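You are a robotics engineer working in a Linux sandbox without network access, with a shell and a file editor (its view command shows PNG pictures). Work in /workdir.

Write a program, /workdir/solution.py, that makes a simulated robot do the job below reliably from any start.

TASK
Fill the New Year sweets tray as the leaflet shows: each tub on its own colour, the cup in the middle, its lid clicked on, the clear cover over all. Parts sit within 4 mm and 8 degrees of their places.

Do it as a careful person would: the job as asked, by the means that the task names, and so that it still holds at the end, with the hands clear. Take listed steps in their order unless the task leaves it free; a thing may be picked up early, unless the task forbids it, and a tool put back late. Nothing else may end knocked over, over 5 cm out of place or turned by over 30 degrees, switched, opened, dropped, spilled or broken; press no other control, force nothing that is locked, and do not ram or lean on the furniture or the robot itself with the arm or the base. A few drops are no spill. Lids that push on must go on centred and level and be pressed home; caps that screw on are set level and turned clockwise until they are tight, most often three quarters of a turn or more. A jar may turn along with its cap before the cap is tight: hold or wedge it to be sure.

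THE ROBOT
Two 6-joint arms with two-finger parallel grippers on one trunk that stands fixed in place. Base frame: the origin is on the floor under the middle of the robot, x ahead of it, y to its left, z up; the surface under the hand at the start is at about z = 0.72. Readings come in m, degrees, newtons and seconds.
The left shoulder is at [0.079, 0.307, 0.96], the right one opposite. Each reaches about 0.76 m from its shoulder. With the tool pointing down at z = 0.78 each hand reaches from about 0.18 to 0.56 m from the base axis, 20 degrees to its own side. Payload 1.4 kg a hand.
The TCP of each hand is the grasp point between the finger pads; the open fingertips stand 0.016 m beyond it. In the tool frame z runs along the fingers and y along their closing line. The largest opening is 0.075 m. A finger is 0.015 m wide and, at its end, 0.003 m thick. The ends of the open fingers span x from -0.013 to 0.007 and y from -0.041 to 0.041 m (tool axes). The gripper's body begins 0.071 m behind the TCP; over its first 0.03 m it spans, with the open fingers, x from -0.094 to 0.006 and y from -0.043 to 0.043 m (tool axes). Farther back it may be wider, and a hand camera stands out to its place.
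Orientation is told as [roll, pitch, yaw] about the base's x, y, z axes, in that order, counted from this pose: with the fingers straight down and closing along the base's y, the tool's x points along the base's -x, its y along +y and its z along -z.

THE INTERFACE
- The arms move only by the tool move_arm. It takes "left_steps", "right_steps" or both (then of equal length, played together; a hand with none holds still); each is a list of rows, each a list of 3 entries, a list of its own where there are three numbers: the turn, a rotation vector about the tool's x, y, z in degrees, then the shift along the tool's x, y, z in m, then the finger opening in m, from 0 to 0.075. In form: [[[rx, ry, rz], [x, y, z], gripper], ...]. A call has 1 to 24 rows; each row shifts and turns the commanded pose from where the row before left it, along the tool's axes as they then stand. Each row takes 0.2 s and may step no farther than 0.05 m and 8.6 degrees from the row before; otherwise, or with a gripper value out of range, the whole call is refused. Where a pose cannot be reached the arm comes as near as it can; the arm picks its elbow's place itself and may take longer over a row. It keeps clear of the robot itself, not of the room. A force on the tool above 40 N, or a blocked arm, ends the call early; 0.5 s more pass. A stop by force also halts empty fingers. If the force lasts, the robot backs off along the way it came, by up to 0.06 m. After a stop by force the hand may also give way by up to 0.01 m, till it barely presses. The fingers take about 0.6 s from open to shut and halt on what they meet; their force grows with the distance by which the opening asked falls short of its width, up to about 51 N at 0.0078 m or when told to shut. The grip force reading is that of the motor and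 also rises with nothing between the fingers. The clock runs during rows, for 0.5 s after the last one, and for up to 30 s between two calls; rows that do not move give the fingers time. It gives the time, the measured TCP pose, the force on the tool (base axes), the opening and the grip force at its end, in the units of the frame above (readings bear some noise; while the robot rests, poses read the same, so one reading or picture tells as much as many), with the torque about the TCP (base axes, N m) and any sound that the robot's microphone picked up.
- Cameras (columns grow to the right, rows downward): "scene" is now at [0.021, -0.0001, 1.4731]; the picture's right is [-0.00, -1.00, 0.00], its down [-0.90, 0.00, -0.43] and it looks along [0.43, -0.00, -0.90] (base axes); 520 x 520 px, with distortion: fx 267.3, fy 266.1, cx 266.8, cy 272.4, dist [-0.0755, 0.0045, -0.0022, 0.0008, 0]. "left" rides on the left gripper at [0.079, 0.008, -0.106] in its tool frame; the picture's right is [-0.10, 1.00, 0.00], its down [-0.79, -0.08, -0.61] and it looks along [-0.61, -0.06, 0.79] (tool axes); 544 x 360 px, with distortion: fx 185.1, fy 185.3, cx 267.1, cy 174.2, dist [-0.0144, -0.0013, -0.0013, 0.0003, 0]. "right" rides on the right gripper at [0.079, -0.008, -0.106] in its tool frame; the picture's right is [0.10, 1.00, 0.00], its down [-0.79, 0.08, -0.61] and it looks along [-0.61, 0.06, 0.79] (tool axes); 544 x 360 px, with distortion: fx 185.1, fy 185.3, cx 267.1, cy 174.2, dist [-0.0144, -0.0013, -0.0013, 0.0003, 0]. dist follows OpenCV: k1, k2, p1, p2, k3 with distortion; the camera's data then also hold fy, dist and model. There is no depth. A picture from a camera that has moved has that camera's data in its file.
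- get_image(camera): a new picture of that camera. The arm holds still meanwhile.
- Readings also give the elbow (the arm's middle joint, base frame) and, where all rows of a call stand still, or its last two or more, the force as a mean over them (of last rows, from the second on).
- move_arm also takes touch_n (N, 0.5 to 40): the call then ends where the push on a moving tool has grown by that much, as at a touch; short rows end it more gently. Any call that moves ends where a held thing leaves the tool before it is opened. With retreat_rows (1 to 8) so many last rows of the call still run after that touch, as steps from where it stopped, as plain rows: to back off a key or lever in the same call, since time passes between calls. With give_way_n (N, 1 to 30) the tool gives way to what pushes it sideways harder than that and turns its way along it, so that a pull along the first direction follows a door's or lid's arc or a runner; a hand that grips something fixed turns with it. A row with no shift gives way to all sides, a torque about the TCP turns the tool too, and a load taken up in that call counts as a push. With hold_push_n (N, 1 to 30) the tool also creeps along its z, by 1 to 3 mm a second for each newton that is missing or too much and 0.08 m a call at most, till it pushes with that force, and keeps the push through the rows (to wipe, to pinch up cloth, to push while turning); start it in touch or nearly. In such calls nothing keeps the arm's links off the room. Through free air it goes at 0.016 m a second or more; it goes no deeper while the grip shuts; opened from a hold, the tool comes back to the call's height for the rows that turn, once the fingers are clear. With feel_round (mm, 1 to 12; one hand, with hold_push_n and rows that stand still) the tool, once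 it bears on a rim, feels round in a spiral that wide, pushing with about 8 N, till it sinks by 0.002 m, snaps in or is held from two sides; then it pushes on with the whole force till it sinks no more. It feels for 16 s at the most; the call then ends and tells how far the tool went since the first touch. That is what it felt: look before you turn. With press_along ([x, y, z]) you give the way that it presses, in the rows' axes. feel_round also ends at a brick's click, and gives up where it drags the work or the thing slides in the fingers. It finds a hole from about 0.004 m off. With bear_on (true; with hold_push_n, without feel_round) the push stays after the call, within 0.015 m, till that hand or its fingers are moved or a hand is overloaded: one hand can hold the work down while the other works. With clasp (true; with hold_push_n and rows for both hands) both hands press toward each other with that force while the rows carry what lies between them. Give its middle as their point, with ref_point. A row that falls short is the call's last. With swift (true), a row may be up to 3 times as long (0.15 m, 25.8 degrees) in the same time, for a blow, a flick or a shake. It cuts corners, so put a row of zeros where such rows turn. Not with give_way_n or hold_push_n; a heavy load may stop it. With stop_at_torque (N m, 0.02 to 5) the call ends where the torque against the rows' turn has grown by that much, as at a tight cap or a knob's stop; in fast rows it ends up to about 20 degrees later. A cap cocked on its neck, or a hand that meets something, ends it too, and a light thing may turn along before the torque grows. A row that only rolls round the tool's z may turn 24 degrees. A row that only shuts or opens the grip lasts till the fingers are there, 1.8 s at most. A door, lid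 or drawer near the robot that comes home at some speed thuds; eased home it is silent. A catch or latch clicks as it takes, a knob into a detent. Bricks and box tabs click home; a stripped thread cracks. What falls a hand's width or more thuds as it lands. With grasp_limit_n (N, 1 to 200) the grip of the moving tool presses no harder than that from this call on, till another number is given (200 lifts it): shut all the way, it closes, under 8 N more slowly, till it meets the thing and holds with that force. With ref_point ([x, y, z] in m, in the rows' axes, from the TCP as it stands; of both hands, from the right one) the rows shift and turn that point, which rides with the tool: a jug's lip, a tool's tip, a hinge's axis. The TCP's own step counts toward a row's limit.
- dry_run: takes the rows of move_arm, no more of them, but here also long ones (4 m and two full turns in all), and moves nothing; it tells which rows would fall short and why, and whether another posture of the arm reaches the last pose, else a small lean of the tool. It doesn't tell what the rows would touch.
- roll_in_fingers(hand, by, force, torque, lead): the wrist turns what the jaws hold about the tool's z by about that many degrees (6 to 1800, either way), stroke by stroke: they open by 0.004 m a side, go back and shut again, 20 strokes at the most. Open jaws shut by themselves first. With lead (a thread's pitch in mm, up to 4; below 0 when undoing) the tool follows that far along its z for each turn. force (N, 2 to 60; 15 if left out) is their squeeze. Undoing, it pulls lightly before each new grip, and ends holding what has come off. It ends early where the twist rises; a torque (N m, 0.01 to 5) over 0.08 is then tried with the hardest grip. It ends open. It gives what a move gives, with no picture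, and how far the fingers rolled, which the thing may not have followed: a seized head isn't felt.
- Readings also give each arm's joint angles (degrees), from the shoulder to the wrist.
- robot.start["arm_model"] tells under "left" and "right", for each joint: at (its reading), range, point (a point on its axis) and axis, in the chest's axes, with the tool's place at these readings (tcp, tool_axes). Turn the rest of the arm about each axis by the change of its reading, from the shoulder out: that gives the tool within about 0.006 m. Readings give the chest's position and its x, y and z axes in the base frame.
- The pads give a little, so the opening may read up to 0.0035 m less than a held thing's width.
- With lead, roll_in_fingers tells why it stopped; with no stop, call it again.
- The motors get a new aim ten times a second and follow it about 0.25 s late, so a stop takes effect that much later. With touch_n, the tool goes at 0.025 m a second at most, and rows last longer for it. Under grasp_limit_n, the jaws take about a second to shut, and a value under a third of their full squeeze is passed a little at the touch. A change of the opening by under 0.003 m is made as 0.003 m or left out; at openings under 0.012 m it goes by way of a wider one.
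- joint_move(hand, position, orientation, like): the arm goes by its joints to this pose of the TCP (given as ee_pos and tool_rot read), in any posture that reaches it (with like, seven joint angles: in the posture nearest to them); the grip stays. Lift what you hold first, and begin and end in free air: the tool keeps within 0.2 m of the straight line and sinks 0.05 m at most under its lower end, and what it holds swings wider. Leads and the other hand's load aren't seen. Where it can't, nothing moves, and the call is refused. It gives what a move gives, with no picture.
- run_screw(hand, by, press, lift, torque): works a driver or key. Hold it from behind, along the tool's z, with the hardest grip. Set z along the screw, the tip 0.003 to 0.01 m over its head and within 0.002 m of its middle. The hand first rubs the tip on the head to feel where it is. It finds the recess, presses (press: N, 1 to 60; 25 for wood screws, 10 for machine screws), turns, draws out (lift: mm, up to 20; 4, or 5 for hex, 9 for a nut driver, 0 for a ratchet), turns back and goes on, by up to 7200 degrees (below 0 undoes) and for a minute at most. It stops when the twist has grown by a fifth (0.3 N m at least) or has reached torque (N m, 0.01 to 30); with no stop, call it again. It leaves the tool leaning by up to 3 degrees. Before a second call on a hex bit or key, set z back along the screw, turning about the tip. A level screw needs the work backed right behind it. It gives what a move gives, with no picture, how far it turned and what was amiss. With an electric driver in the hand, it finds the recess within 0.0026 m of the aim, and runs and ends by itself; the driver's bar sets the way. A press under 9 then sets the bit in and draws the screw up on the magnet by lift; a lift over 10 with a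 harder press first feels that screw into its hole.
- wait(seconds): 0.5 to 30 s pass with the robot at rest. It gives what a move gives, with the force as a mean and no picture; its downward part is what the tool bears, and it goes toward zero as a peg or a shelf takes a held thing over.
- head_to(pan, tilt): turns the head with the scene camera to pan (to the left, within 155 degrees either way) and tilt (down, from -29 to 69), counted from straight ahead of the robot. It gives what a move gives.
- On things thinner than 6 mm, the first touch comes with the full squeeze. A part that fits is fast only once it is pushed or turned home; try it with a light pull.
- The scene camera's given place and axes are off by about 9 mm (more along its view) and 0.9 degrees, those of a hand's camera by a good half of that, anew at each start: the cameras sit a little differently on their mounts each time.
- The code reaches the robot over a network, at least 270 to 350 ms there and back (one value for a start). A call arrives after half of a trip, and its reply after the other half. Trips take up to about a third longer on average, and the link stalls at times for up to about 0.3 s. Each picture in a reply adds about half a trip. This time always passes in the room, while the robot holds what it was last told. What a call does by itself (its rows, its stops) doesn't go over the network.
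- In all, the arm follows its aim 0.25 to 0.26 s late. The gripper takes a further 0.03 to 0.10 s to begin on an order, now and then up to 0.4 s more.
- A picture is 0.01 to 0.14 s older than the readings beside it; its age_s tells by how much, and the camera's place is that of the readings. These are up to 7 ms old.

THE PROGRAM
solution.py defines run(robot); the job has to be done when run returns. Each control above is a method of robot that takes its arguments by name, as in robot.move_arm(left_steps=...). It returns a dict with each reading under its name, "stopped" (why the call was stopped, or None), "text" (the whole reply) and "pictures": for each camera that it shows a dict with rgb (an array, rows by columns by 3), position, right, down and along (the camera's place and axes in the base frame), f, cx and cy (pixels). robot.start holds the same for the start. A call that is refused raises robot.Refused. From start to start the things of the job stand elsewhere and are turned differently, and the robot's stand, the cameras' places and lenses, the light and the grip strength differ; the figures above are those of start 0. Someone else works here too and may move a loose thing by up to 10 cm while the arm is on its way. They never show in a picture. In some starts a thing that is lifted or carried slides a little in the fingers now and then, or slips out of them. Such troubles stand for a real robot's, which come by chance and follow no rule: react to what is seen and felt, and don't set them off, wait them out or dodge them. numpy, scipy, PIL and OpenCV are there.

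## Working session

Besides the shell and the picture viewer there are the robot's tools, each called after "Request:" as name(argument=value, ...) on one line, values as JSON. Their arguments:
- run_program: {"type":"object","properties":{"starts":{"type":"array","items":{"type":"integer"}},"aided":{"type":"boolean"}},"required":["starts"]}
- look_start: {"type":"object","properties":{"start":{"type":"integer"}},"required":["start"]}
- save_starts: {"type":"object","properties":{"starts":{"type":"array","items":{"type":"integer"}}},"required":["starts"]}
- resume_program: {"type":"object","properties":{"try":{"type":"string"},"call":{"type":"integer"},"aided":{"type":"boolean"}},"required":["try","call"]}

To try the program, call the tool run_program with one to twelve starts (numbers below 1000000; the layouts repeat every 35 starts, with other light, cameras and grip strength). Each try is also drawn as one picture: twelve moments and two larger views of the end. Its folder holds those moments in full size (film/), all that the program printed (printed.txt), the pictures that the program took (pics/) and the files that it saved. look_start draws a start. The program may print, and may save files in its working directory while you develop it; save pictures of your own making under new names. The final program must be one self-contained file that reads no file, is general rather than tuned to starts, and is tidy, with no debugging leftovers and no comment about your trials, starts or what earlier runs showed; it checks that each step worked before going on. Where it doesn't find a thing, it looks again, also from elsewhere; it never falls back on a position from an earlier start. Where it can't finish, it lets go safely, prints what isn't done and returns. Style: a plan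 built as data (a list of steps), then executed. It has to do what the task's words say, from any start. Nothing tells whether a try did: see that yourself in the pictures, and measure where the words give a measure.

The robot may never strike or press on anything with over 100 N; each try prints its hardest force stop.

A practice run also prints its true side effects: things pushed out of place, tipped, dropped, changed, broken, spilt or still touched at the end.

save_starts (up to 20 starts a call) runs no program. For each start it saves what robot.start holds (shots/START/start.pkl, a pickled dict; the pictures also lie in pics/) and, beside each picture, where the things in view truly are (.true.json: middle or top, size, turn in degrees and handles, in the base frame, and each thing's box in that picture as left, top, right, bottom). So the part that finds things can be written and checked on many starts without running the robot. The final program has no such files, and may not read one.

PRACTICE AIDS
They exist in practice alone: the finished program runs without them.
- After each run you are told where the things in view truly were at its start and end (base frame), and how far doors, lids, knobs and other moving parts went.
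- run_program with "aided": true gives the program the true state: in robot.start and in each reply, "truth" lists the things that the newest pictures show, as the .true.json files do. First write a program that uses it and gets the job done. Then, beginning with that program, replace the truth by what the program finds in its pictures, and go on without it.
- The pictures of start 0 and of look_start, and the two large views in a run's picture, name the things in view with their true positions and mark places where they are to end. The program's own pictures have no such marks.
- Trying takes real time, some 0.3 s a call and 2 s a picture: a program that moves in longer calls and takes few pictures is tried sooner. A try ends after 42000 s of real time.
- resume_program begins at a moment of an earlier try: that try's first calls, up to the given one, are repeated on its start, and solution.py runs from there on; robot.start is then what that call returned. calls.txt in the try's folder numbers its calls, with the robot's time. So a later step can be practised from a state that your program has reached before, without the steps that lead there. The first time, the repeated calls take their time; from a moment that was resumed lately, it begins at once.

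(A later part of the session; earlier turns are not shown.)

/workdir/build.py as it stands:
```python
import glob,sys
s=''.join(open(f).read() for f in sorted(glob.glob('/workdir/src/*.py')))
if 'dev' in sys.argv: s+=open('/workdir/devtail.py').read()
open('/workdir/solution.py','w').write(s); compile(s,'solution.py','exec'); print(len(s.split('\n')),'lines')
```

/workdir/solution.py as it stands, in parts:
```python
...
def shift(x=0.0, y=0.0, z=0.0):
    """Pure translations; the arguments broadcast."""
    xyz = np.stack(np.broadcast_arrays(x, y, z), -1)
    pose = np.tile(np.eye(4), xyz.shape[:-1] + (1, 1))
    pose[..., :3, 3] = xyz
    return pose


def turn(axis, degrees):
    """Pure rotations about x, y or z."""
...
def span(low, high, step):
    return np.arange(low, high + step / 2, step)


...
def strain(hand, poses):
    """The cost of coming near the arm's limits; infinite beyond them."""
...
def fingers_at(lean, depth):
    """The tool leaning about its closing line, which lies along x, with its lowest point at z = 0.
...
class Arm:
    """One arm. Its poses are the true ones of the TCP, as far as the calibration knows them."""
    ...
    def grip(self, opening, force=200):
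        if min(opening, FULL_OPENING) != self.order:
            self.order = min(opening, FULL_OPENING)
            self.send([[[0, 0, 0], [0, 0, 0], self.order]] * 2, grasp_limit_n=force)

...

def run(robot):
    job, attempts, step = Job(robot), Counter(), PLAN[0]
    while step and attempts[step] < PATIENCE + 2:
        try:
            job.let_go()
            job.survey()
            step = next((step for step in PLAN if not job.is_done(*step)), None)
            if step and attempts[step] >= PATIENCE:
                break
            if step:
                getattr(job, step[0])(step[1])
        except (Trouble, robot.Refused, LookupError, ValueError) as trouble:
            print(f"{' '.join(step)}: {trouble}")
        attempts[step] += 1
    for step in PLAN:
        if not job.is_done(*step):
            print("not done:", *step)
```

Request:
run_program(starts=[1012,1013,1014,1015,1016,1017,1018,1019,1020,1021,1022,1023])

```text
start 1012: the program ran to its end; ended at 845 s after 565 calls; force stops 0; side effects: none; picture: runs/029_start1012/film.png
truly, at the start (base frame, m): lacquer sweets tray middle [0.46, 0.08, 0.729], turned -90.0 degrees; candied kumquat tub middle [0.308, -0.092, 0.737], turned 108.0 degrees; coconut ribbon tub middle [0.278, 0.011, 0.737], turned -171.0 degrees; pumpkin seed tub middle [0.305, -0.233, 0.737], turned 144.0 degrees; candied ginger tub middle [0.556, -0.227, 0.737], turned -20.0 degrees; candied tamarind tub middle [0.485, -0.083, 0.737], turned 112.0 degrees; lotus seed tub middle [0.457, -0.216, 0.737], turned 173.0 degrees; melon seed cup middle [0.232, 0.197, 0.743], turned 169.0 degrees; clear tray cover middle [0.465, 0.328, 0.759], turned -91.0 degrees; gold cup lid middle [0.545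, 0.198, 0.725], turned 180.0 degrees; small coffee glass middle [0.387, -0.41, 0.759], turned -90.0 degrees; small coffee glass middle [0.475, -0.415, 0.759], turned -90.0 degrees; blue phin cup middle [0.44, -0.33, 0.75], turned -90.0 degrees; coffee serving board middle [0.415, -0.62, 0.729], turned -90.0 degrees; lantern leaflet middle [0.686, 0.22, 0.853], turned 90.0 degrees; red phin cup middle [0.535, -0.515, 0.75], turned -90.0 degrees
truly, at the end (base frame, m): lacquer sweets tray middle [0.461, 0.08, 0.729], turned -90.0 degrees; candied kumquat tub middle [0.461, 0.02, 0.744], turned -91.0 degrees; coconut ribbon tub middle [0.513, 0.05, 0.744], turned -31.0 degrees; pumpkin seed tub middle [0.512, 0.109, 0.744], turned 30.0 degrees; candied ginger tub middle [0.46, 0.14, 0.744], turned 90.0 degrees; candied tamarind tub middle [0.408, 0.11, 0.744], turned 150.0 degrees; lotus seed tub middle [0.408, 0.05, 0.744], turned -150.0 degrees; melon seed cup middle [0.461, 0.08, 0.75], turned 15.0 degrees; clear tray cover middle [0.46, 0.079, 0.766], turned 103.0 degrees; gold cup lid middle [0.461, 0.08, 0.773], turned -164.0 degrees; small coffee glass middle [0.387, -0.41, 0.759], turned -90.0 degrees; coffee serving board middle [0.415, -0.62, 0.729], turned -90.0 degrees; small coffee glass middle [0.475, -0.415, 0.759], turned -90.0 degrees; blue phin cup middle [0.44, -0.33, 0.75], turned -90.0 degrees; red phin cup middle [0.535, -0.515, 0.75], turned -90.0 degrees; mailer leaflet middle [0.517, 0.655, 0.853], turned 90.0 degrees

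start 1013: the program ran to its end; ended at 883 s after 585 calls; force stops 0; side effects: none; picture: runs/029_start1013/film.png
truly, at the start (base frame, m): lacquer sweets tray middle [0.51, 0.13, 0.729], turned -90.0 degrees; candied kumquat tub middle [0.366, -0.121, 0.737], turned -35.0 degrees; coconut ribbon tub middle [0.341, -0.007, 0.737], turned 55.0 degrees; pumpkin seed tub middle [0.5, -0.039, 0.737], turned -7.0 degrees; candied ginger tub middle [0.607, -0.185, 0.737], turned 14.0 degrees; candied tamarind tub middle [0.603, -0.077, 0.737], turned 10.0 degrees; lotus seed tub middle [0.505, -0.168, 0.737], turned 153.0 degrees; melon seed cup middle [0.35, 0.205, 0.743], turned 89.0 degrees; clear tray cover middle [0.428, 0.361, 0.759], turned 179.0 degrees; gold cup lid middle [0.577, 0.337, 0.725], turned 88.0 degrees; small coffee glass middle [0.437, -0.36, 0.759], turned -90.0 degrees; coffee serving board middle [0.465, -0.57, 0.729], turned -90.0 degrees; small coffee glass middle [0.525, -0.365, 0.759], turned -90.0 degrees; lantern leaflet middle [0.736, 0.27, 0.853], turned 90.0 degrees; blue phin cup middle [0.49, -0.28, 0.75], turned -90.0 degrees; red phin cup middle [0.585, -0.465, 0.75], turned -90.0 degrees
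truly, at the end (base frame, m): lacquer sweets tray middle [0.51, 0.13, 0.729], turned -90.0 degrees; candied kumquat tub middle [0.511, 0.07, 0.744], turned -90.0 degrees; coconut ribbon tub middle [0.563, 0.1, 0.744], turned -30.0 degrees; pumpkin seed tub middle [0.563, 0.16, 0.744], turned 31.0 degrees; candied ginger tub middle [0.511, 0.191, 0.744], turned 90.0 degrees; candied tamarind tub middle [0.459, 0.161, 0.744], turned 149.0 degrees; lotus seed tub middle [0.459, 0.101, 0.744], turned -150.0 degrees; melon seed cup middle [0.511, 0.13, 0.75], turned 70.0 degrees; clear tray cover middle [0.511, 0.129, 0.766], turned 12.0 degrees; gold cup lid middle [0.511, 0.13, 0.773], turned 91.0 degrees; small coffee glass middle [0.437, -0.36, 0.759], turned -90.0 degrees; coffee serving board middle [0.465, -0.57, 0.729], turned -90.0 degrees; small coffee glass middle [0.525, -0.365, 0.759], turned -90.0 degrees; blue phin cup middle [0.49, -0.28, 0.75], turned -90.0 degrees

start 1014: the program ran to its end; ended at 689 s after 369 calls; force stops 0; side effects: none; picture: runs/029_start1014/film.png
truly, at the start (base frame, m): lacquer sweets tray middle [0.46, -0.07, 0.729], turned -90.0 degrees; candied kumquat tub middle [0.211, -0.317, 0.737], turned 23.0 degrees; coconut ribbon tub middle [0.292, -0.165, 0.737], turned -67.0 degrees; pumpkin seed tub middle [0.447, -0.246, 0.737], turned 2.0 degrees; candied ginger tub middle [0.563, -0.369, 0.737], turned 176.0 degrees; candied tamarind tub middle [0.566, -0.227, 0.737], turned 0.0 degrees; lotus seed tub middle [0.443, -0.365, 0.737], turned 159.0 degrees; melon seed cup middle [0.304, -0.055, 0.743], turned -109.0 degrees; clear tray cover middle [0.407, 0.163, 0.759], turned -88.0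 degrees; gold cup lid middle [0.545, 0.048, 0.725], turned 180.0 degrees; blue phin cup middle [0.44, -0.48, 0.75], turned -90.0 degrees; small coffee glass middle [0.387, -0.56, 0.759], turned -90.0 degrees; gold phin lid middle [0.545, -0.48, 0.737], turned -90.0 degrees; small coffee glass middle [0.475, -0.565, 0.759], turned -90.0 degrees; lantern leaflet middle [0.686, 0.07, 0.853], turned 90.0 degrees
truly, at the end (base frame, m): lacquer sweets tray middle [0.46, -0.07, 0.729], turned -90.0 degrees; candied kumquat tub middle [0.172, -0.371, 0.737], turned 24.0 degrees; coconut ribbon tub middle [0.512, -0.099, 0.744], turned -30.0 degrees; pumpkin seed tub middle [0.511, -0.041, 0.744], turned 30.0 degrees; candied ginger tub middle [0.563, -0.369, 0.737], turned 176.0 degrees; candied tamarind tub middle [0.566, -0.227, 0.737], turned 0.0 degrees; lotus seed tub middle [0.443, -0.365, 0.737], turned 159.0 degrees; melon seed cup middle [0.304, -0.055, 0.743], turned -109.0 degrees; clear tray cover middle [0.407, 0.163, 0.759], turned -88.0 degrees; gold cup lid middle [0.545, 0.048, 0.725], turned 180.0 degrees; small coffee glass middle [0.387, -0.56, 0.759], turned -90.0 degrees; brass clamp frame middle [0.183, 0.72, 0.732], turned -90.0 degrees; frame rest middle [0.183, 0.72, 0.725], turned -90.0 degrees; blue phin cup middle [0.44, -0.48, 0.75], turned -90.0 degrees; small coffee glass middle [0.475, -0.565, 0.759], turned -90.0 degrees; mailer leaflet middle [0.517, 0.505, 0.853], turned 90.0 degrees
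place orange tub: the orange tub is not where it was seen
place orange tub: no hand can bring the orange tub to its place
place orange tub: no hand can bring the orange tub to its place
place orange tub: no hand can bring the orange tub to its place
place orange tub: no hand can bring the orange tub to its place
place orange tub: no hand can bring the orange tub to its place
place orange tub: no hand can bring the orange tub to its place
place orange tub: no hand can bring the orange tub to its place
place orange tub: no hand can bring the orange tub to its place
place orange tub: no hand can bring the orange tub to its place
place orange tub: no hand can bring the orange tub to its place
place orange tub: no hand can bring the orange tub to its place
not done: place orange tub
not done: place white tub
not done: place brown tub
not done: place yellow tub
not done: place cup
not done: place lid
not done: click lid
not done: place cover

start 1015: the program ran to its end; ended at 775 s after 521 calls; force stops 0; side effects: none; picture: runs/029_start1015/film.png
truly, at the start (base frame, m): lacquer sweets tray middle [0.46, -0.02, 0.729], turned -90.0 degrees; candied kumquat tub middle [0.384, -0.287, 0.737], turned 1.0 degrees; coconut ribbon tub middle [0.232, -0.161, 0.737], turned -75.0 degrees; pumpkin seed tub middle [0.417, -0.18, 0.737], turned 91.0 degrees; candied ginger tub middle [0.565, -0.3, 0.737], turned 174.0 degrees; candied tamarind tub middle [0.533, -0.175, 0.737], turned 97.0 degrees; lotus seed tub middle [0.472, -0.325, 0.737], turned 170.0 degrees; melon seed cup middle [0.251, -0.068, 0.743], turned 2.0 degrees; clear tray cover middle [0.46, 0.22, 0.759], turned -90.0 degrees; gold cup lid middle [0.545, 0.098, 0.725],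 turned 180.0 degrees; lantern leaflet middle [0.686, 0.12, 0.853], turned 90.0 degrees; blue phin cup middle [0.44, -0.43, 0.75], turned -90.0 degrees
truly, at the end (base frame, m): lacquer sweets tray middle [0.46, -0.02, 0.729], turned -90.0 degrees; candied kumquat tub middle [0.46, -0.08, 0.744], turned -90.0 degrees; coconut ribbon tub middle [0.513, -0.049, 0.744], turned -29.0 degrees; pumpkin seed tub middle [0.512, 0.01, 0.744], turned 30.0 degrees; candied ginger tub middle [0.461, 0.04, 0.744], turned 90.0 degrees; candied tamarind tub middle [0.408, 0.01, 0.744], turned 150.0 degrees; lotus seed tub middle [0.408, -0.05, 0.744], turned -150.0 degrees; melon seed cup middle [0.46, -0.019, 0.75], turned -104.0 degrees; clear tray cover middle [0.46, -0.021, 0.766], turned 157.0 degrees; gold cup lid middle [0.46, -0.019, 0.773], turned 151.0 degrees; small coffee glass middle [0.387, -0.51, 0.759], turned -90.0 degrees; blue phin cup middle [0.44, -0.43, 0.75], turned -90.0 degrees; small coffee glass middle [0.475, -0.515, 0.759], turned -90.0 degrees; mailer leaflet middle [0.517, 0.555, 0.853], turned 90.0 degrees; coffee serving board middle [0.415, -0.72, 0.729], turned -90.0 degrees; gold phin lid middle [0.545, -0.43, 0.737], turned -90.0 degrees

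start 1016: the program ran to its end; ended at 986 s after 652 calls; force stops 0; side effects: none; picture: runs/029_start1016/film.png
truly, at the start (base frame, m): lacquer sweets tray middle [0.46, 0.08, 0.729], turned -90.0 degrees; candied kumquat tub middle [0.26, -0.193, 0.737], turned 121.0 degrees; coconut ribbon tub middle [0.251, -0.082, 0.737], turned -57.0 degrees; pumpkin seed tub middle [0.398, -0.084, 0.737], turned -119.0 degrees; candied ginger tub middle [0.565, -0.239, 0.737], turned -179.0 degrees; candied tamarind tub middle [0.5, -0.082, 0.737], turned 14.0 degrees; lotus seed tub middle [0.408, -0.212, 0.737], turned -161.0 degrees; melon seed cup middle [0.306, 0.078, 0.743], turned 34.0 degrees; clear tray cover middle [0.441, 0.328, 0.759], turned -91.0 degrees; gold cup lid middle [0.545, 0.198, 0.725], turned 180.0 degrees; blue phin cup middle [0.44, -0.33, 0.75], turned -90.0 degrees; small coffee glass middle [0.387, -0.41, 0.759], turned -90.0 degrees; gold phin lid middle [0.545, -0.33, 0.737], turned -90.0 degrees; small coffee glass middle [0.475, -0.415, 0.759], turned -90.0 degrees; lantern leaflet middle [0.686, 0.22, 0.853], turned 90.0 degrees; sweets tray leaflet middle [0.708, -0.204, 0.853], turned -90.0 degrees
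truly, at the end (base frame, m): lacquer sweets tray middle [0.461, 0.08, 0.729], turned -90.0 degrees; candied kumquat tub middle [0.461, 0.02, 0.744], turned -90.0 degrees; coconut ribbon tub middle [0.513, 0.05, 0.744], turned -30.0 degrees; pumpkin seed tub middle [0.513, 0.109, 0.744], turned 31.0 degrees; candied ginger tub middle [0.462, 0.14, 0.744], turned 89.0 degrees; candied tamarind tub middle [0.409, 0.111, 0.744], turned 149.0 degrees; lotus seed tub middle [0.408, 0.05, 0.744], turned -150.0 degrees; melon seed cup middle [0.46, 0.079, 0.75], turned -110.0 degrees; clear tray cover middle [0.46, 0.078, 0.766], turned 101.0 degrees; gold cup lid middle [0.46, 0.079, 0.773], turned 93.0 degrees; small coffee glass middle [0.387, -0.41, 0.759], turned -90.0 degrees; coffee serving board middle [0.415, -0.62, 0.729], turned -90.0 degrees; small coffee glass middle [0.475, -0.415, 0.759], turned -90.0 degrees; blue phin cup middle [0.44, -0.33, 0.75], turned -90.0 degrees; mailer leaflet middle [0.517, 0.655, 0.853], turned 90.0 degrees; red phin cup middle [0.535, -0.515, 0.75], turned -90.0 degrees

start 1017: the program ran to its end; ended at 976 s after 613 calls; force stops 0; side effects: none; picture: runs/029_start1017/film.png
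truly, at the start (base frame, m): lacquer sweets tray middle [0.51, 0.13, 0.729], turned -90.0 degrees; candied kumquat tub middle [0.262, -0.025, 0.737], turned -110.0 degrees; coconut ribbon tub middle [0.407, -0.048, 0.737], turned 83.0 degrees; pumpkin seed tub middle [0.5, -0.035, 0.737], turned 2.0 degrees; candied ginger tub middle [0.59, -0.153, 0.737], turned -173.0 degrees; candied tamarind tub middle [0.578, -0.032, 0.737], turned -6.0 degrees; lotus seed tub middle [0.481, -0.151, 0.737], turned 74.0 degrees; melon seed cup middle [0.339, 0.14, 0.743], turned 44.0 degrees; clear tray cover middle [0.51, 0.37, 0.759], turned -90.0 degrees; gold cup lid middle [0.595, 0.248, 0.725], turned 180.0 degrees; small coffee glass middle [0.437, -0.36, 0.759], turned -90.0 degrees; coffee serving board middle [0.465, -0.57, 0.729], turned -90.0 degrees; small coffee glass middle [0.525, -0.365, 0.759], turned -90.0 degrees; blue phin cup middle [0.49, -0.28, 0.75], turned -90.0 degrees; lantern leaflet middle [0.736, 0.27, 0.853], turned 90.0 degrees; red phin cup middle [0.585, -0.465, 0.75], turned -90.0 degrees
truly, at the end (base frame, m): lacquer sweets tray middle [0.51, 0.13, 0.729], turned -90.0 degrees; candied kumquat tub middle [0.511, 0.07, 0.744], turned -90.0 degrees; coconut ribbon tub middle [0.561, 0.1, 0.744], turned -30.0 degrees; pumpkin seed tub middle [0.561, 0.16, 0.744], turned 30.0 degrees; candied ginger tub middle [0.51, 0.19, 0.744], turned 90.0 degrees; candied tamarind tub middle [0.458, 0.16, 0.744], turned 150.0 degrees; lotus seed tub middle [0.458, 0.1, 0.744], turned -150.0 degrees; melon seed cup middle [0.511, 0.13, 0.75], turned -39.0 degrees; clear tray cover middle [0.509, 0.129, 0.766], turned 102.0 degrees; gold cup lid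 middle [0.511, 0.13, 0.773], turned 179.0 degrees; small coffee glass middle [0.437, -0.36, 0.759], turned -90.0 degrees; coffee serving board middle [0.465, -0.57, 0.729], turned -90.0 degrees; small coffee glass middle [0.525, -0.365, 0.759], turned -90.0 degrees; blue phin cup middle [0.49, -0.28, 0.75], turned -90.0 degrees
place white tub: the white tub is not where it was seen

start 1018: the program ran to its end; ended at 832 s after 570 calls; force stops 0; side effects: none; picture: runs/029_start1018/film.png
truly, at the start (base frame, m): lacquer sweets tray middle [0.469, 0.095, 0.729], turned -93.0 degrees; candied kumquat tub middle [0.397, -0.212, 0.737], turned 9.0 degrees; coconut ribbon tub middle [0.286, -0.05, 0.737], turned -157.0 degrees; pumpkin seed tub middle [0.481, -0.079, 0.737], turned -3.0 degrees; candied ginger tub middle [0.376, -0.069, 0.737], turned 3.0 degrees; candied tamarind tub middle [0.56, -0.084, 0.737], turned 10.0 degrees; lotus seed tub middle [0.508, -0.202, 0.737], turned 88.0 degrees; melon seed cup middle [0.254, 0.175, 0.743], turned 79.0 degrees; clear tray cover middle [0.463, 0.329, 0.759], turned -91.0 degrees; gold cup lid middle [0.253, 0.081, 0.725], turned -53.0 degrees; small coffee glass middle [0.387, -0.41, 0.759], turned -90.0 degrees; small coffee glass middle [0.475, -0.415, 0.759], turned -90.0 degrees; coffee serving board middle [0.415, -0.62, 0.729], turned -90.0 degrees; red phin cup middle [0.535, -0.515, 0.75], turned -90.0 degrees; blue phin cup middle [0.44, -0.33, 0.75], turned -90.0 degrees; small coffee glass middle [0.563, -0.42, 0.759], turned -90.0 degrees
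truly, at the end (base frame, m): lacquer sweets tray middle [0.469, 0.095, 0.729], turned -93.0 degrees; candied kumquat tub middle [0.466, 0.034, 0.744], turned -93.0 degrees; coconut ribbon tub middle [0.519, 0.062, 0.744], turned -33.0 degrees; pumpkin seed tub middle [0.523, 0.122, 0.744], turned 27.0 degrees; candied ginger tub middle [0.472, 0.155, 0.744], turned 88.0 degrees; candied tamarind tub middle [0.418, 0.127, 0.744], turned 147.0 degrees; lotus seed tub middle [0.415, 0.068, 0.744], turned -153.0 degrees; melon seed cup middle [0.47, 0.094, 0.75], turned -67.0 degrees; clear tray cover middle [0.469, 0.093, 0.766], turned 92.0 degrees; gold cup lid middle [0.47, 0.094, 0.773], turned -175.0 degrees; small coffee glass middle [0.387, -0.41, 0.759], turned -90.0 degrees; coffee serving board middle [0.415, -0.62, 0.729], turned -90.0 degrees; small coffee glass middle [0.475, -0.415, 0.759], turned -90.0 degrees; blue phin cup middle [0.44, -0.33, 0.75], turned -90.0 degrees; red phin cup middle [0.535, -0.515, 0.75], turned -90.0 degrees; small coffee glass middle [0.563, -0.42, 0.759], turned -90.0 degrees
place lid: the lid does not sit right

start 1019: the program ran to its end; ended at 909 s after 597 calls; force stops 0; side effects: none; picture: runs/029_start1019/film.png
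truly, at the start (base frame, m): lacquer sweets tray middle [0.46, 0.13, 0.729], turned -90.0 degrees; candied kumquat tub middle [0.317, -0.261, 0.737], turned 165.0 degrees; coconut ribbon tub middle [0.237, 0.106, 0.737], turned 130.0 degrees; pumpkin seed tub middle [0.239, -0.022, 0.737], turned 52.0 degrees; candied ginger tub middle [0.563, -0.166, 0.737], turned -29.0 degrees; candied tamarind tub middle [0.514, -0.055, 0.737], turned 106.0 degrees; lotus seed tub middle [0.47, -0.163, 0.737], turned 179.0 degrees; melon seed cup middle [0.382, -0.082, 0.743], turned 44.0 degrees; clear tray cover middle [0.406, 0.365, 0.759], turned -82.0 degrees; gold cup lid middle [0.545, 0.248, 0.725], turned 180.0 degrees; small coffee glass middle [0.387, -0.36, 0.759], turned -90.0 degrees; small coffee glass middle [0.475, -0.365, 0.759], turned -90.0 degrees; coffee serving board middle [0.415, -0.57, 0.729], turned -90.0 degrees; blue phin cup middle [0.44, -0.28, 0.75], turned -90.0 degrees; red phin cup middle [0.535, -0.465, 0.75], turned -90.0 degrees; small coffee glass middle [0.563, -0.37, 0.759], turned -90.0 degrees
truly, at the end (base frame, m): lacquer sweets tray middle [0.46, 0.13, 0.729], turned -90.0 degrees; candied kumquat tub middle [0.461, 0.069, 0.744], turned -90.0 degrees; coconut ribbon tub middle [0.513, 0.1, 0.744], turned -30.0 degrees; pumpkin seed tub middle [0.512, 0.161, 0.744], turned 30.0 degrees; candied ginger tub middle [0.461, 0.19, 0.744], turned 90.0 degrees; candied tamarind tub middle [0.409, 0.161, 0.744], turned 150.0 degrees; lotus seed tub middle [0.408, 0.1, 0.744], turned -150.0 degrees; melon seed cup middle [0.462, 0.13, 0.75], turned -76.0 degrees; clear tray cover middle [0.461, 0.129, 0.766], turned 112.0 degrees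; gold cup lid middle [0.462, 0.13, 0.773], turned -178.0 degrees; small coffee glass middle [0.387, -0.36, 0.759], turned -90.0 degrees; coffee serving board middle [0.415, -0.57, 0.729], turned -90.0 degrees; small coffee glass middle [0.475, -0.365, 0.759], turned -90.0 degrees; blue phin cup middle [0.44, -0.28, 0.75], turned -90.0 degrees; red phin cup middle [0.535, -0.465, 0.75], turned -90.0 degrees; mailer leaflet middle [0.517, 0.705, 0.853], turned 90.0 degrees

start 1020: the program ran to its end; ended at 845 s after 573 calls; force stops 0; side effects: none; picture: runs/029_start1020/film.png
truly, at the start (base frame, m): lacquer sweets tray middle [0.51, -0.07, 0.729], turned -90.0 degrees; candied kumquat tub middle [0.304, -0.301, 0.737], turned 125.0 degrees; coconut ribbon tub middle [0.422, -0.235, 0.737], turned -157.0 degrees; pumpkin seed tub middle [0.517, -0.245, 0.737], turned -16.0 degrees; candied ginger tub middle [0.605, -0.376, 0.737], turned 178.0 degrees; candied tamarind tub middle [0.619, -0.236, 0.737], turned 8.0 degrees; lotus seed tub middle [0.5, -0.369, 0.737], turned 154.0 degrees; melon seed cup middle [0.315, -0.117, 0.743], turned 154.0 degrees; clear tray cover middle [0.467, 0.15, 0.759], turned -93.0 degrees; gold cup lid middle [0.595, 0.048, 0.725], turned 180.0 degrees; mailer leaflet middle [0.567, 0.505, 0.853], turned 90.0 degrees; blue phin cup middle [0.49, -0.48, 0.75], turned -90.0 degrees; small coffee glass middle [0.437, -0.56, 0.759], turned -90.0 degrees
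truly, at the end (base frame, m): lacquer sweets tray middle [0.511, -0.071, 0.729], turned -90.0 degrees; candied kumquat tub middle [0.511, -0.131, 0.744], turned -90.0 degrees; coconut ribbon tub middle [0.562, -0.1, 0.744], turned -30.0 degrees; pumpkin seed tub middle [0.562, -0.041, 0.744], turned 31.0 degrees; candied ginger tub middle [0.51, -0.01, 0.744], turned 90.0 degrees; candied tamarind tub middle [0.459, -0.04, 0.744], turned 150.0 degrees; lotus seed tub middle [0.458, -0.101, 0.744], turned -150.0 degrees; melon seed cup middle [0.51, -0.072, 0.75], turned -127.0 degrees; clear tray cover middle [0.511, -0.072, 0.766], turned 173.0 degrees; gold cup lid middle [0.51, -0.072, 0.773], turned 120.0 degrees; brass clamp frame middle [0.233, 0.72, 0.732], turned -90.0 degrees; small coffee glass middle [0.437, -0.56, 0.759], turned -90.0 degrees; frame rest middle [0.233, 0.72, 0.725], turned -90.0 degrees; blue phin cup middle [0.49, -0.48, 0.75], turned -90.0 degrees; small coffee glass middle [0.525, -0.565, 0.759], turned -90.0 degrees; mailer leaflet middle [0.567, 0.505, 0.853], turned 90.0 degrees
place lid: the lid does not sit right

start 1021: the program ran to its end; ended at 856 s after 566 calls; force stops 0; side effects: none; picture: runs/029_start1021/film.png
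truly, at the start (base frame, m): lacquer sweets tray middle [0.46, -0.02, 0.729], turned -90.0 degrees; candied kumquat tub middle [0.443, -0.324, 0.737], turned 83.0 degrees; coconut ribbon tub middle [0.253, 0.112, 0.737], turned 59.0 degrees; pumpkin seed tub middle [0.307, -0.189, 0.737], turned 114.0 degrees; candied ginger tub middle [0.535, -0.319, 0.737], turned -172.0 degrees; candied tamarind tub middle [0.569, -0.194, 0.737], turned -7.0 degrees; lotus seed tub middle [0.463, -0.207, 0.737], turned 142.0 degrees; melon seed cup middle [0.292, -0.004, 0.743], turned 58.0 degrees; clear tray cover middle [0.46, 0.22, 0.759], turned -90.0 degrees; gold cup lid middle [0.545, 0.098, 0.725], turned 180.0 degrees; blue phin cup middle [0.44, -0.43, 0.75], turned -90.0 degrees; gold phin lid middle [0.545, -0.43, 0.737], turned -90.0 degrees; small coffee glass middle [0.387, -0.51, 0.759], turned -90.0 degrees; small coffee glass middle [0.475, -0.515, 0.759], turned -90.0 degrees; sweets tray leaflet middle [0.716, -0.3, 0.853], turned -90.0 degrees; small coffee glass middle [0.563, -0.52, 0.759], turned -90.0 degrees
truly, at the end (base frame, m): lacquer sweets tray middle [0.461, -0.02, 0.729], turned -90.0 degrees; candied kumquat tub middle [0.461, -0.081, 0.744], turned -89.0 degrees; coconut ribbon tub middle [0.513, -0.051, 0.744], turned -30.0 degrees; pumpkin seed tub middle [0.512, 0.009, 0.744], turned 30.0 degrees; candied ginger tub middle [0.461, 0.04, 0.744], turned 90.0 degrees; candied tamarind tub middle [0.408, 0.01, 0.744], turned 150.0 degrees; lotus seed tub middle [0.408, -0.049, 0.744], turned -150.0 degrees; melon seed cup middle [0.46, -0.021, 0.75], turned 149.0 degrees; clear tray cover middle [0.461, -0.022, 0.766], turned -179.0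 degrees; gold cup lid middle [0.46, -0.021, 0.773], turned -149.0 degrees; small coffee glass middle [0.387, -0.51, 0.759], turned -90.0 degrees; blue phin cup middle [0.44, -0.43, 0.75], turned -90.0 degrees; small coffee glass middle [0.475, -0.515, 0.759], turned -90.0 degrees; brass clamp frame middle [0.183, 0.77, 0.732], turned -90.0 degrees; mailer leaflet middle [0.517, 0.555, 0.853], turned 90.0 degrees; coffee serving board middle [0.415, -0.72, 0.729], turned -90.0 degrees

start 1022: the program ran to its end; ended at 845 s after 575 calls; force stops 0; side effects: none; picture: runs/029_start1022/film.png
truly, at the start (base frame, m): lacquer sweets tray middle [0.46, 0.03, 0.729], turned -90.0 degrees; candied kumquat tub middle [0.39, -0.251, 0.737], turned 4.0 degrees; coconut ribbon tub middle [0.282, -0.073, 0.737], turned -17.0 degrees; pumpkin seed tub middle [0.562, -0.247, 0.737], turned 168.0 degrees; candied ginger tub middle [0.221, -0.221, 0.737], turned -161.0 degrees; candied tamarind tub middle [0.491, -0.129, 0.737], turned 176.0 degrees; lotus seed tub middle [0.478, -0.273, 0.737], turned -173.0 degrees; melon seed cup middle [0.316, 0.054, 0.743], turned -74.0 degrees; clear tray cover middle [0.461, 0.278, 0.759], turned -91.0 degrees; gold cup lid middle [0.545, 0.148, 0.725], turned 180.0 degrees; blue phin cup middle [0.44, -0.38, 0.75], turned -90.0 degrees; small coffee glass middle [0.387, -0.46, 0.759], turned -90.0 degrees; gold phin lid middle [0.545, -0.38, 0.737], turned -90.0 degrees; small coffee glass middle [0.475, -0.465, 0.759], turned -90.0 degrees; sweets tray leaflet middle [0.716, -0.25, 0.853], turned -90.0 degrees; small coffee glass middle [0.563, -0.47, 0.759], turned -90.0 degrees
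truly, at the end (base frame, m): lacquer sweets tray middle [0.46, 0.03, 0.729], turned -90.0 degrees; candied kumquat tub middle [0.46, -0.03, 0.744], turned -89.0 degrees; coconut ribbon tub middle [0.512, -0.001, 0.744], turned -30.0 degrees; pumpkin seed tub middle [0.511, 0.059, 0.744], turned 30.0 degrees; candied ginger tub middle [0.461, 0.09, 0.744], turned 90.0 degrees; candied tamarind tub middle [0.408, 0.06, 0.744], turned 150.0 degrees; lotus seed tub middle [0.408, 0.0, 0.744], turned -150.0 degrees; melon seed cup middle [0.461, 0.029, 0.75], turned -154.0 degrees; clear tray cover middle [0.459, 0.03, 0.766], turned 102.0 degrees; gold cup lid middle [0.461, 0.029, 0.773], turned 180.0 degrees; small coffee glass middle [0.387, -0.46, 0.759], turned -90.0 degrees; blue phin cup middle [0.44, -0.38, 0.75], turned -90.0 degrees; small coffee glass middle [0.475, -0.465, 0.759], turned -90.0 degrees; coffee serving board middle [0.415, -0.67, 0.729], turned -90.0 degrees; mailer leaflet middle [0.517, 0.605, 0.853], turned 90.0 degrees; red phin cup middle [0.535, -0.565, 0.75], turned -90.0 degrees

start 1023: the program ran to its end; ended at 942 s after 655 calls; force stops 0; side effects: none; picture: runs/029_start1023/film.png
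truly, at the start (base frame, m): lacquer sweets tray middle [0.56, -0.07, 0.729], turned -90.0 degrees; candied kumquat tub middle [0.445, -0.373, 0.737], turned 35.0 degrees; coconut ribbon tub middle [0.512, -0.25, 0.737], turned -173.0 degrees; pumpkin seed tub middle [0.36, -0.259, 0.737], turned 16.0 degrees; candied ginger tub middle [0.582, -0.367, 0.737], turned -178.0 degrees; candied tamarind tub middle [0.408, -0.134, 0.737], turned 4.0 degrees; lotus seed tub middle [0.595, -0.248, 0.737], turned -179.0 degrees; melon seed cup middle [0.402, 0.032, 0.743], turned 35.0 degrees; clear tray cover middle [0.56, 0.17, 0.759], turned -90.0 degrees; gold cup lid middle [0.645, 0.048, 0.725], turned 180.0 degrees; blue phin cup middle [0.54, -0.48, 0.75], turned -90.0 degrees; small coffee glass middle [0.487, -0.56, 0.759], turned -90.0 degrees
truly, at the end (base frame, m): lacquer sweets tray middle [0.56, -0.07, 0.729], turned -90.0 degrees; candied kumquat tub middle [0.561, -0.13, 0.744], turned -90.0 degrees; coconut ribbon tub middle [0.611, -0.1, 0.744], turned -30.0 degrees; pumpkin seed tub middle [0.613, -0.04, 0.744], turned 30.0 degrees; candied ginger tub middle [0.561, -0.01, 0.744], turned 90.0 degrees; candied tamarind tub middle [0.508, -0.04, 0.744], turned 150.0 degrees; lotus seed tub middle [0.508, -0.1, 0.744], turned -151.0 degrees; melon seed cup middle [0.56, -0.071, 0.75], turned 113.0 degrees; clear tray cover middle [0.561, -0.07, 0.766], turned 131.0 degrees; gold cup lid middle [0.56, -0.071, 0.773], turned 179.0 degrees; brass clamp frame middle [0.283, 0.72, 0.732], turned -90.0 degrees; frame rest middle [0.283, 0.72, 0.725], turned -90.0 degrees; small coffee glass middle [0.487, -0.56, 0.759], turned -90.0 degrees; blue phin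 cup middle [0.54, -0.48, 0.75], turned -90.0 degrees; small coffee glass middle [0.575, -0.565, 0.759], turned -90.0 degrees
```

```bash
cd /workdir; cmp solution.py sol_final2.py && echo same; ls runs/029_start1014 runs/029_start1014/film; ls runs/029_start1014/pics/*.png | tail -45 | xargs -n1 basename | tr '\n' ' '; cat t12.py | head -60
```

```text
same
runs/029_start1014:
calls.txt
film
film.png
pics
printed.txt
solution.py

runs/029_start1014/film:
00_0s.png
01_38s.png
02_83s.png
03_123s.png
04_168s.png
05_252s.png
06_327s.png
07_451s.png
08_511s.png
09_541s.png
10_630s.png
11_689s.png
130_right.png 143_right.png 149_scene.png 153_right.png 186_right.png 193_scene.png 198_right.png 216_right.png 229_right.png 234_scene.png 239_right.png 247_scene.png 251_right.png 258_right.png 262_scene.png 266_right.png 272_right.png 276_scene.png 280_right.png 285_right.png 290_scene.png 295_right.png 301_right.png 306_scene.png 310_right.png 316_right.png 321_scene.png 326_right.png 332_right.png 337_scene.png 342_right.png 348_right.png 353_scene.png 358_right.png 363_right.png 367_scene.png 372_right.png 378_right.png 382_scene.png 386_right.png 392_right.png 396_scene.png 401_right.png 407_right.png 411_scene.png from dev import *
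from kin import truth
from multiprocessing import Pool
import time,sys,types
DIR={'green tub':30,'yellow tub':90,'brown tub':150,'white tub':-150,'orange tub':-90,'pink tub':-30}
def desc(m):
    g=m.grip; lean=np.degrees(np.arctan2(-g[2,0],-g[2,2])); c=np.degrees(np.arcsin(m.pick[2,1]))
    return f"{m.name[:2]}{dict(s='',l='*',d='~')[m.kind[0]]}:{m.hand[0]}{lean:.0f}{f'c{c:.0f}' if abs(c)>1 else ''}{f't{tilt_of(m.end):.0f}' if tilt_of(m.end)>1 else ''}({m.cost:.0f})"+(str(np.round(difference(m.end,m.start)[[0,1,5]]*[100,100,1]).astype(int).tolist()).replace(' ','') if m.kind[0]=='d' else '')
def one(s):
    T=Table(); tr=truth(s); T.poses=true_poses(tr.values() if isinstance(tr,dict) else tr); T.directions=DIR
    T.room[:]=np.minimum(T.poses['tray'][0,3]+0.14-CELLS[...,0],1); T.room[-1]=1
    arms=[types.SimpleNamespace(refuses=lambda p:False,hand=h,pose=standing(0.17,0.47*SIDE[h],0.93,50*SIDE[h])@DOWN) for h in SIDE]; o=[]; t0=time.time()
    for n in TUBS+['cup','lid','cover']:
        for k in range(4):
            try: m=next_move(T,arms,n,[])
            except Trouble as e: o.append('FAIL '+n); break
            o.append(desc(m)); T.poses[m.name]=m.end if m.kind!='seat' else T.seat(n)
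            if m.kind=='seat': break
        T.poses[n]=T.seat(n); T.seated.add(n)
    return f'{s} '+' '.join(o)+f' {time.time()-t0:.0f}s'
for l in Pool(2).map(one,[int(a) for a in sys.argv[1:]] or range(35)): print(l)
```

View /workdir/runs/029_start1014/film.png

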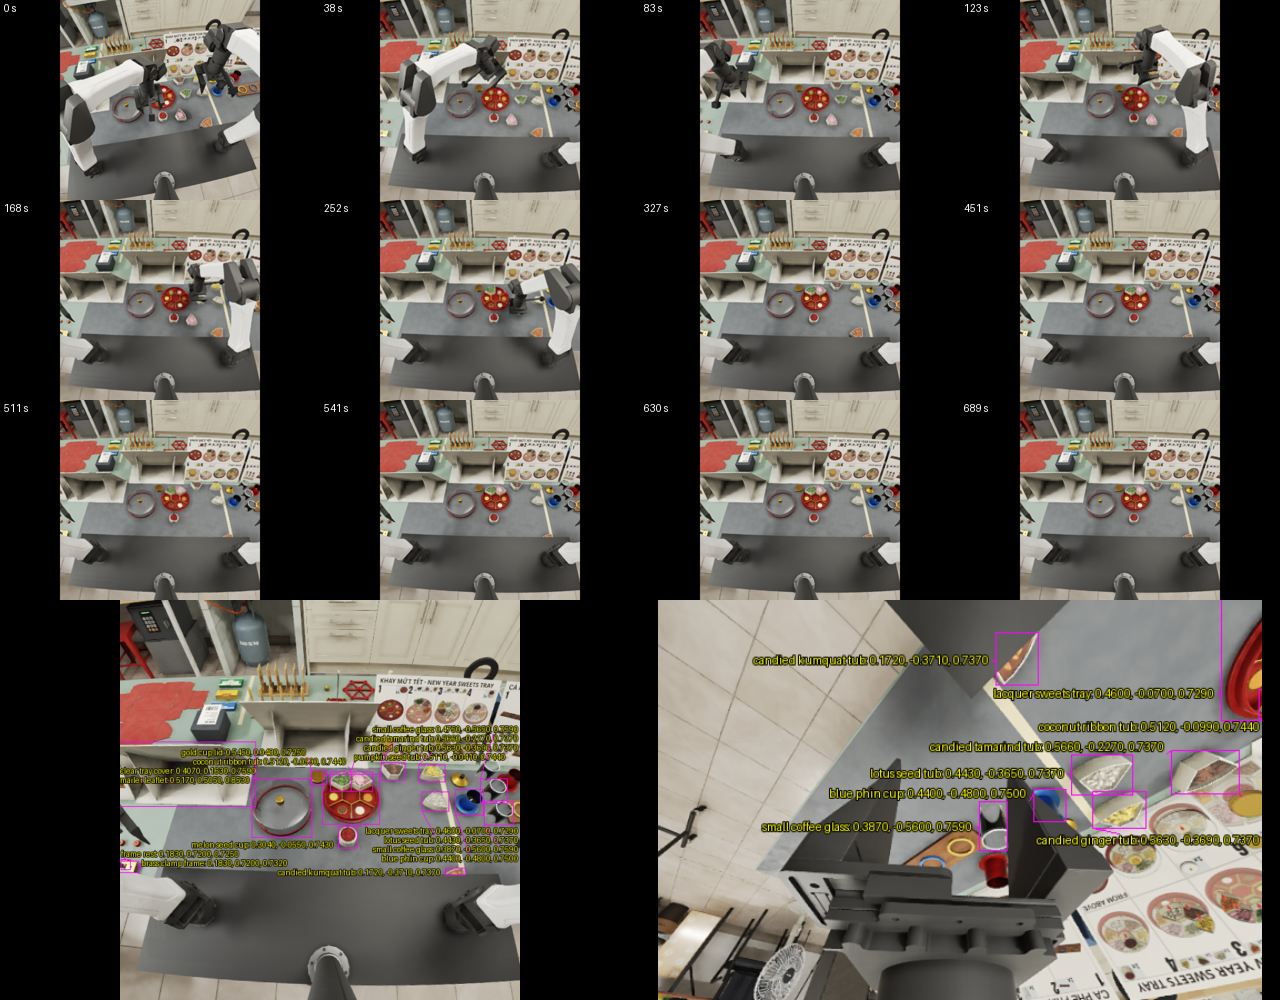

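```bash
cd /workdir; grep -n "cup" runs/023_start46/log.txt | grep true | tail -4; sed -n '195,260p' runs/029_start1014/calls.txt | cut -c1-110; cat build.py; cat rst.py | head -30
python - <<'E'
import glob
src=''.join(open(f).read() for f in sorted(glob.glob('/workdir/src/*.py')))
src+='''

def run(robot):
    arm=Arm(robot,'right')
    for op in (0.0,0.075):
      arm.grip(op)
      for y in (-0.37,-0.28,-0.1):
        for yaw in (-30,0,30):
            line=[]
            for lean in (-10,-25,-35,-45,-55):
                xs=span(0.10,0.24,0.01)[::-1]
                P=shift(xs,y,0.754)@turn('z',yaw-90)@fingers_at(lean,0.002)
                rows=arm.rows([shift(0.08,0,0.05)@P[0],*P],1,180)
                r=robot.dry_run(right_steps=rows)
                k=[(a,b) for a,b in r.items() if 'fall short' in a]
                st=strain('right',P)
                line.append(f"{lean}: {str(k[0][1])[:150] if k else 'ok'} | strain ok to {xs[np.isfinite(st)].min() if np.isfinite(st).any() else -1:.2f}")
            open('probe.txt','a').write(f'op {op} y {y} yaw {yaw}\\n   '+'\\n   '.join(line)+'\\n')
'''
open('/workdir/solution.py','w').write(src)
E
```

```text
341:[856]  measure cup False 0.0 err [167.2, -232.3, 0.0] yaw 0.0 tilt 0.0/0 true [0.155, 0.133, 0.743] -150.0 
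342:[856]  discover cup err [305.6, -129.8, 29.2] yaw 0.0 tilt 9.7/0 true [0.155, 0.133, 0.743] -150.0
343:[856]  measure cup True 0.57 err [305.6, -129.8, 29.1] yaw 0.0 tilt 9.8/0 true [0.155, 0.133, 0.743] -150.0 off [-13.8, -11.7, 22.6, 4.8, -8.5, 9.5]
346:[859]  measure cup False 0.42 err [305.6, -129.8, 29.1] yaw 0.0 tilt 9.8/0 true [0.155, 0.133, 0.743] -150.0 off [-13.5, -12.1, 22.7, 5.0, -8.8, 10.7]
195 317.2 s move_arm
196 317.6 s get_image
197 320.6 s move_arm
198 321.2 s dry_run
199 326.9 s move_arm
200 327.2 s get_image
201 329.7 s dry_run
202 332.8 s move_arm
203 333.9 s move_arm
204 335.4 s move_arm
205 335.8 s get_image
206 349.3 s move_arm
207 350.4 s move_arm
208 350.9 s dry_run
209 352.2 s move_arm
210 355.1 s move_arm
211 356.2 s move_arm
212 356.6 s get_image
213 367.4 s dry_run
214 370.5 s move_arm
215 371.6 s move_arm
216 371.9 s get_image
217 378.1 s dry_run
218 379.1 s move_arm
219 384.5 s move_arm
220 385.6 s move_arm
221 386.7 s move_arm
222 387.0 s get_image
223 388.4 s dry_run
224 389.5 s move_arm
225 393.7 s move_arm
226 394.1 s get_image
227 404.5 s dry_run
228 408.6 s move_arm
229 409.7 s move_arm
230 410.1 s get_image
231 411.5 s dry_run
232 412.7 s move_arm
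233 413.9 s move_arm
234 415.0 s move_arm
235 415.5 s get_image
236 417.0 s dry_run
237 418.1 s move_arm
238 422.2 s move_arm
239 422.5 s get_image
240 432.7 s dry_run
241 436.8 s move_arm
242 437.9 s move_arm
243 438.3 s get_image
244 439.8 s dry_run
245 440.8 s move_arm
246 442.2 s move_arm
247 443.4 s move_arm
248 443.8 s get_image
249 445.2 s dry_run
250 446.3 s move_arm
251 450.3 s move_arm
252 450.7 s get_image
253 461.2 s dry_run
254 465.4 s move_arm
255 466.5 s move_arm
256 467.6 s move_arm
257 467.9 s get_image
258 469.2 s dry_run
259 470.6 s move_arm
260 471.9 s move_arm
import glob,sys
s=''.join(open(f).read() for f in sorted(glob.glob('/workdir/src/*.py')))
if 'dev' in sys.argv: s+=open('/workdir/devtail.py').read()
open('/workdir/solution.py','w').write(s); compile(s,'solution.py','exec'); print(len(s.split('\n')),'lines')
"""replay RUN.S up to call N and pickle the table/arm state -> state.pkl"""
from rep import *
def upto(run,n):
    run=run.replace('.','_start'); G={}; exec(compile(open(f'/workdir/runs/{run}/solution.py').read(),'sol','exec'),G); R=Replay(run,n)
    with contextlib.redirect_stdout(io.StringIO()):
        try: G['run'](R)
        except Stop: pass
    j=G['_J'][-1]
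    return dict(table=dict(j.table.__dict__),arms={h:a.pose for h,a in j.arms.items()},bungled=j.bungled,held=j.held and dict(j.held.__dict__))
if __name__=='__main__': pickle.dump(upto(sys.argv[1],int(sys.argv[2])),open(f'/workdir/v/state_{sys.argv[1]}_{sys.argv[2]}.pkl','wb'))
```

Request:
run_program(starts=[0], aided=true)

```text
start 0: the program ran to its end; ended at 37 s after 93 calls; force stops 0; side effects: none; picture: runs/030_start0/film.png
truly, at the start (base frame, m): lacquer sweets tray middle [0.46, -0.02, 0.729], turned -90.0 degrees; candied kumquat tub middle [0.384, -0.287, 0.737], turned 1.0 degrees; coconut ribbon tub middle [0.232, -0.161, 0.737], turned -75.0 degrees; pumpkin seed tub middle [0.417, -0.18, 0.737], turned 91.0 degrees; candied ginger tub middle [0.565, -0.3, 0.737], turned 174.0 degrees; candied tamarind tub middle [0.533, -0.175, 0.737], turned 97.0 degrees; lotus seed tub middle [0.472, -0.325, 0.737], turned 170.0 degrees; melon seed cup middle [0.251, -0.068, 0.743], turned 2.0 degrees; clear tray cover middle [0.46, 0.22, 0.759], turned -90.0 degrees; gold cup lid middle [0.545, 0.098, 0.725], turned 180.0 degrees; blue phin cup middle [0.44, -0.43, 0.75], turned -90.0 degrees; mailer leaflet middle [0.517, 0.555, 0.853], turned 90.0 degrees; small coffee glass middle [0.387, -0.51, 0.759], turned -90.0 degrees; gold phin lid middle [0.545, -0.43, 0.737], turned -90.0 degrees; small coffee glass middle [0.475, -0.515, 0.759], turned -90.0 degrees; sweets tray leaflet middle [0.716, -0.3, 0.853], turned -90.0 degrees
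truly, at the end (base frame, m): lacquer sweets tray middle [0.46, -0.02, 0.729], turned -90.0 degrees; candied kumquat tub middle [0.384, -0.287, 0.737], turned 1.0 degrees; coconut ribbon tub middle [0.232, -0.161, 0.737], turned -75.0 degrees; pumpkin seed tub middle [0.417, -0.18, 0.737], turned 91.0 degrees; candied ginger tub middle [0.565, -0.3, 0.737], turned 174.0 degrees; candied tamarind tub middle [0.533, -0.175, 0.737], turned 97.0 degrees; lotus seed tub middle [0.472, -0.325, 0.737], turned 170.0 degrees; melon seed cup middle [0.251, -0.068, 0.743], turned 2.0 degrees; clear tray cover middle [0.46, 0.22, 0.759], turned -90.0 degrees; gold cup lid middle [0.545, 0.098, 0.725], turned 180.0 degrees; blue phin cup middle [0.44, -0.43, 0.75], turned -90.0 degrees; mailer leaflet middle [0.517, 0.555, 0.853], turned 90.0 degrees; small coffee glass middle [0.387, -0.51, 0.759], turned -90.0 degrees; gold phin lid middle [0.545, -0.43, 0.737], turned -90.0 degrees; small coffee glass middle [0.475, -0.515, 0.759], turned -90.0 degrees; sweets tray leaflet middle [0.716, -0.3, 0.853], turned -90.0 degrees
```

```bash
cd /workdir; cp sol_final2.py solution.py; d=$(ls -d runs/030*); head -24 $d/probe.txt
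```

```text
op 0.0 y -0.37 yaw -30
   -10: row 9, 10, 11, 12, 13, 14, 15, 16 (row 9: the arm would meet the robot's body; short by 0.005 m and 0.0 degrees; no clear posture reaches the last pos | strain ok to 0.12
   -25: row 10, 11, 12, 13, 14, 15, 16 (row 10: the arm would meet the robot's body; short by 0.006 m and 0.0 degrees; no clear posture reaches the last pose  | strain ok to 0.10
   -35: row 11, 12, 13, 14, 15, 16 (row 11: the arm would meet the robot's body; short by 0.012 m and 0.0 degrees; no clear posture reaches the last pose from | strain ok to 0.10
   -45: row 1, 11, 12, 13, 14, 15, 16 (row 1: joint 4 at its end (1 is at the shoulder); short by 0.015 m and 5.0 degrees; no clear posture reaches the last p | strain ok to 0.10
   -55: row 1, 10, 11, 12, 13, 14, 15, 16 (row 1: joint 4 at its end (1 is at the shoulder); short by 0.049 m and 18.0 degrees; no clear posture reaches the l | strain ok to 0.10
op 0.0 y -0.37 yaw 0
   -10: row 10, 11, 12, 13, 14, 15, 16 (row 10: the arm would meet the robot's body; short by 0.008 m and 0.0 degrees; no clear posture reaches the last pose  | strain ok to 0.14
   -25: row 11, 12, 13, 14, 15, 16 (row 11: the arm would meet the robot's body; short by 0.012 m and 0.0 degrees; no clear posture reaches the last pose from | strain ok to 0.10
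   -35: row 11, 12, 13, 14, 15, 16 (row 11: the arm would meet the robot's body; short by 0.005 m and 0.0 degrees; no clear posture reaches the last pose from | strain ok to 0.10
   -45: row 1, 12, 13, 14, 15, 16 (row 1: joint 4 at its end (1 is at the shoulder); short by 0.018 m and 5.0 degrees; no clear posture reaches the last pose  | strain ok to 0.10
   -55: row 1, 11, 12, 13, 14, 15, 16 (row 1: joint 4 at its end (1 is at the shoulder); short by 0.056 m and 19.0 degrees; no clear posture reaches the last  | strain ok to 0.10
op 0.0 y -0.37 yaw 30
   -10: row 9, 10, 11, 12, 13, 14, 15, 16 (row 9: the arm would meet the robot's body; short by 0.007 m and 0.0 degrees; no clear posture reaches the last pos | strain ok to 0.16
   -25: row 10, 11, 12, 13, 14, 15, 16 (row 10: the arm would meet the robot's body; short by 0.006 m and 0.0 degrees; no clear posture reaches the last pose  | strain ok to 0.12
   -35: row 11, 12, 13, 14, 15, 16 (row 11: the arm would meet the robot's body; short by 0.012 m and 0.0 degrees; no clear posture reaches the last pose from | strain ok to 0.10
   -45: row 11, 12, 13, 14, 15, 16 (row 11: the arm would meet the robot's body; short by 0.006 m and 0.0 degrees; no clear posture reaches the last pose from | strain ok to 0.10
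   -55: row 10, 11, 12, 13, 14, 15, 16 (row 10: the arm would meet the robot's body; short by 0.007 m and 0.0 degrees; no clear posture reaches the last pose  | strain ok to 0.10
op 0.0 y -0.28 yaw -30
   -10: row 9, 10, 11, 12, 13, 14, 15, 16 (row 9: the arm would meet the robot's body; short by 0.005 m and 0.0 degrees; no clear posture reaches the last pos | strain ok to 0.16
   -25: row 10, 11, 12, 13, 14, 15, 16 (row 10: the arm would meet the robot's body; short by 0.006 m and 0.0 degrees; no clear posture reaches the last pose  | strain ok to 0.11
   -35: row 11, 12, 13, 14, 15, 16 (row 11: the arm would meet the robot's body; short by 0.012 m and 0.0 degrees; no clear posture reaches the last pose from | strain ok to 0.10
   -45: row 11, 12, 13, 14, 15, 16 (row 11: the arm would meet the robot's body; short by 0.006 m and 0.0 degrees; no clear posture reaches the last pose from | strain ok to 0.10
   -55: row 1, 10, 11, 12, 13, 14, 15, 16 (row 1: joint 4 at its end (1 is at the shoulder); short by 0.015 m and 8.0 degrees; no clear posture reaches the la | strain ok to 0.10
```

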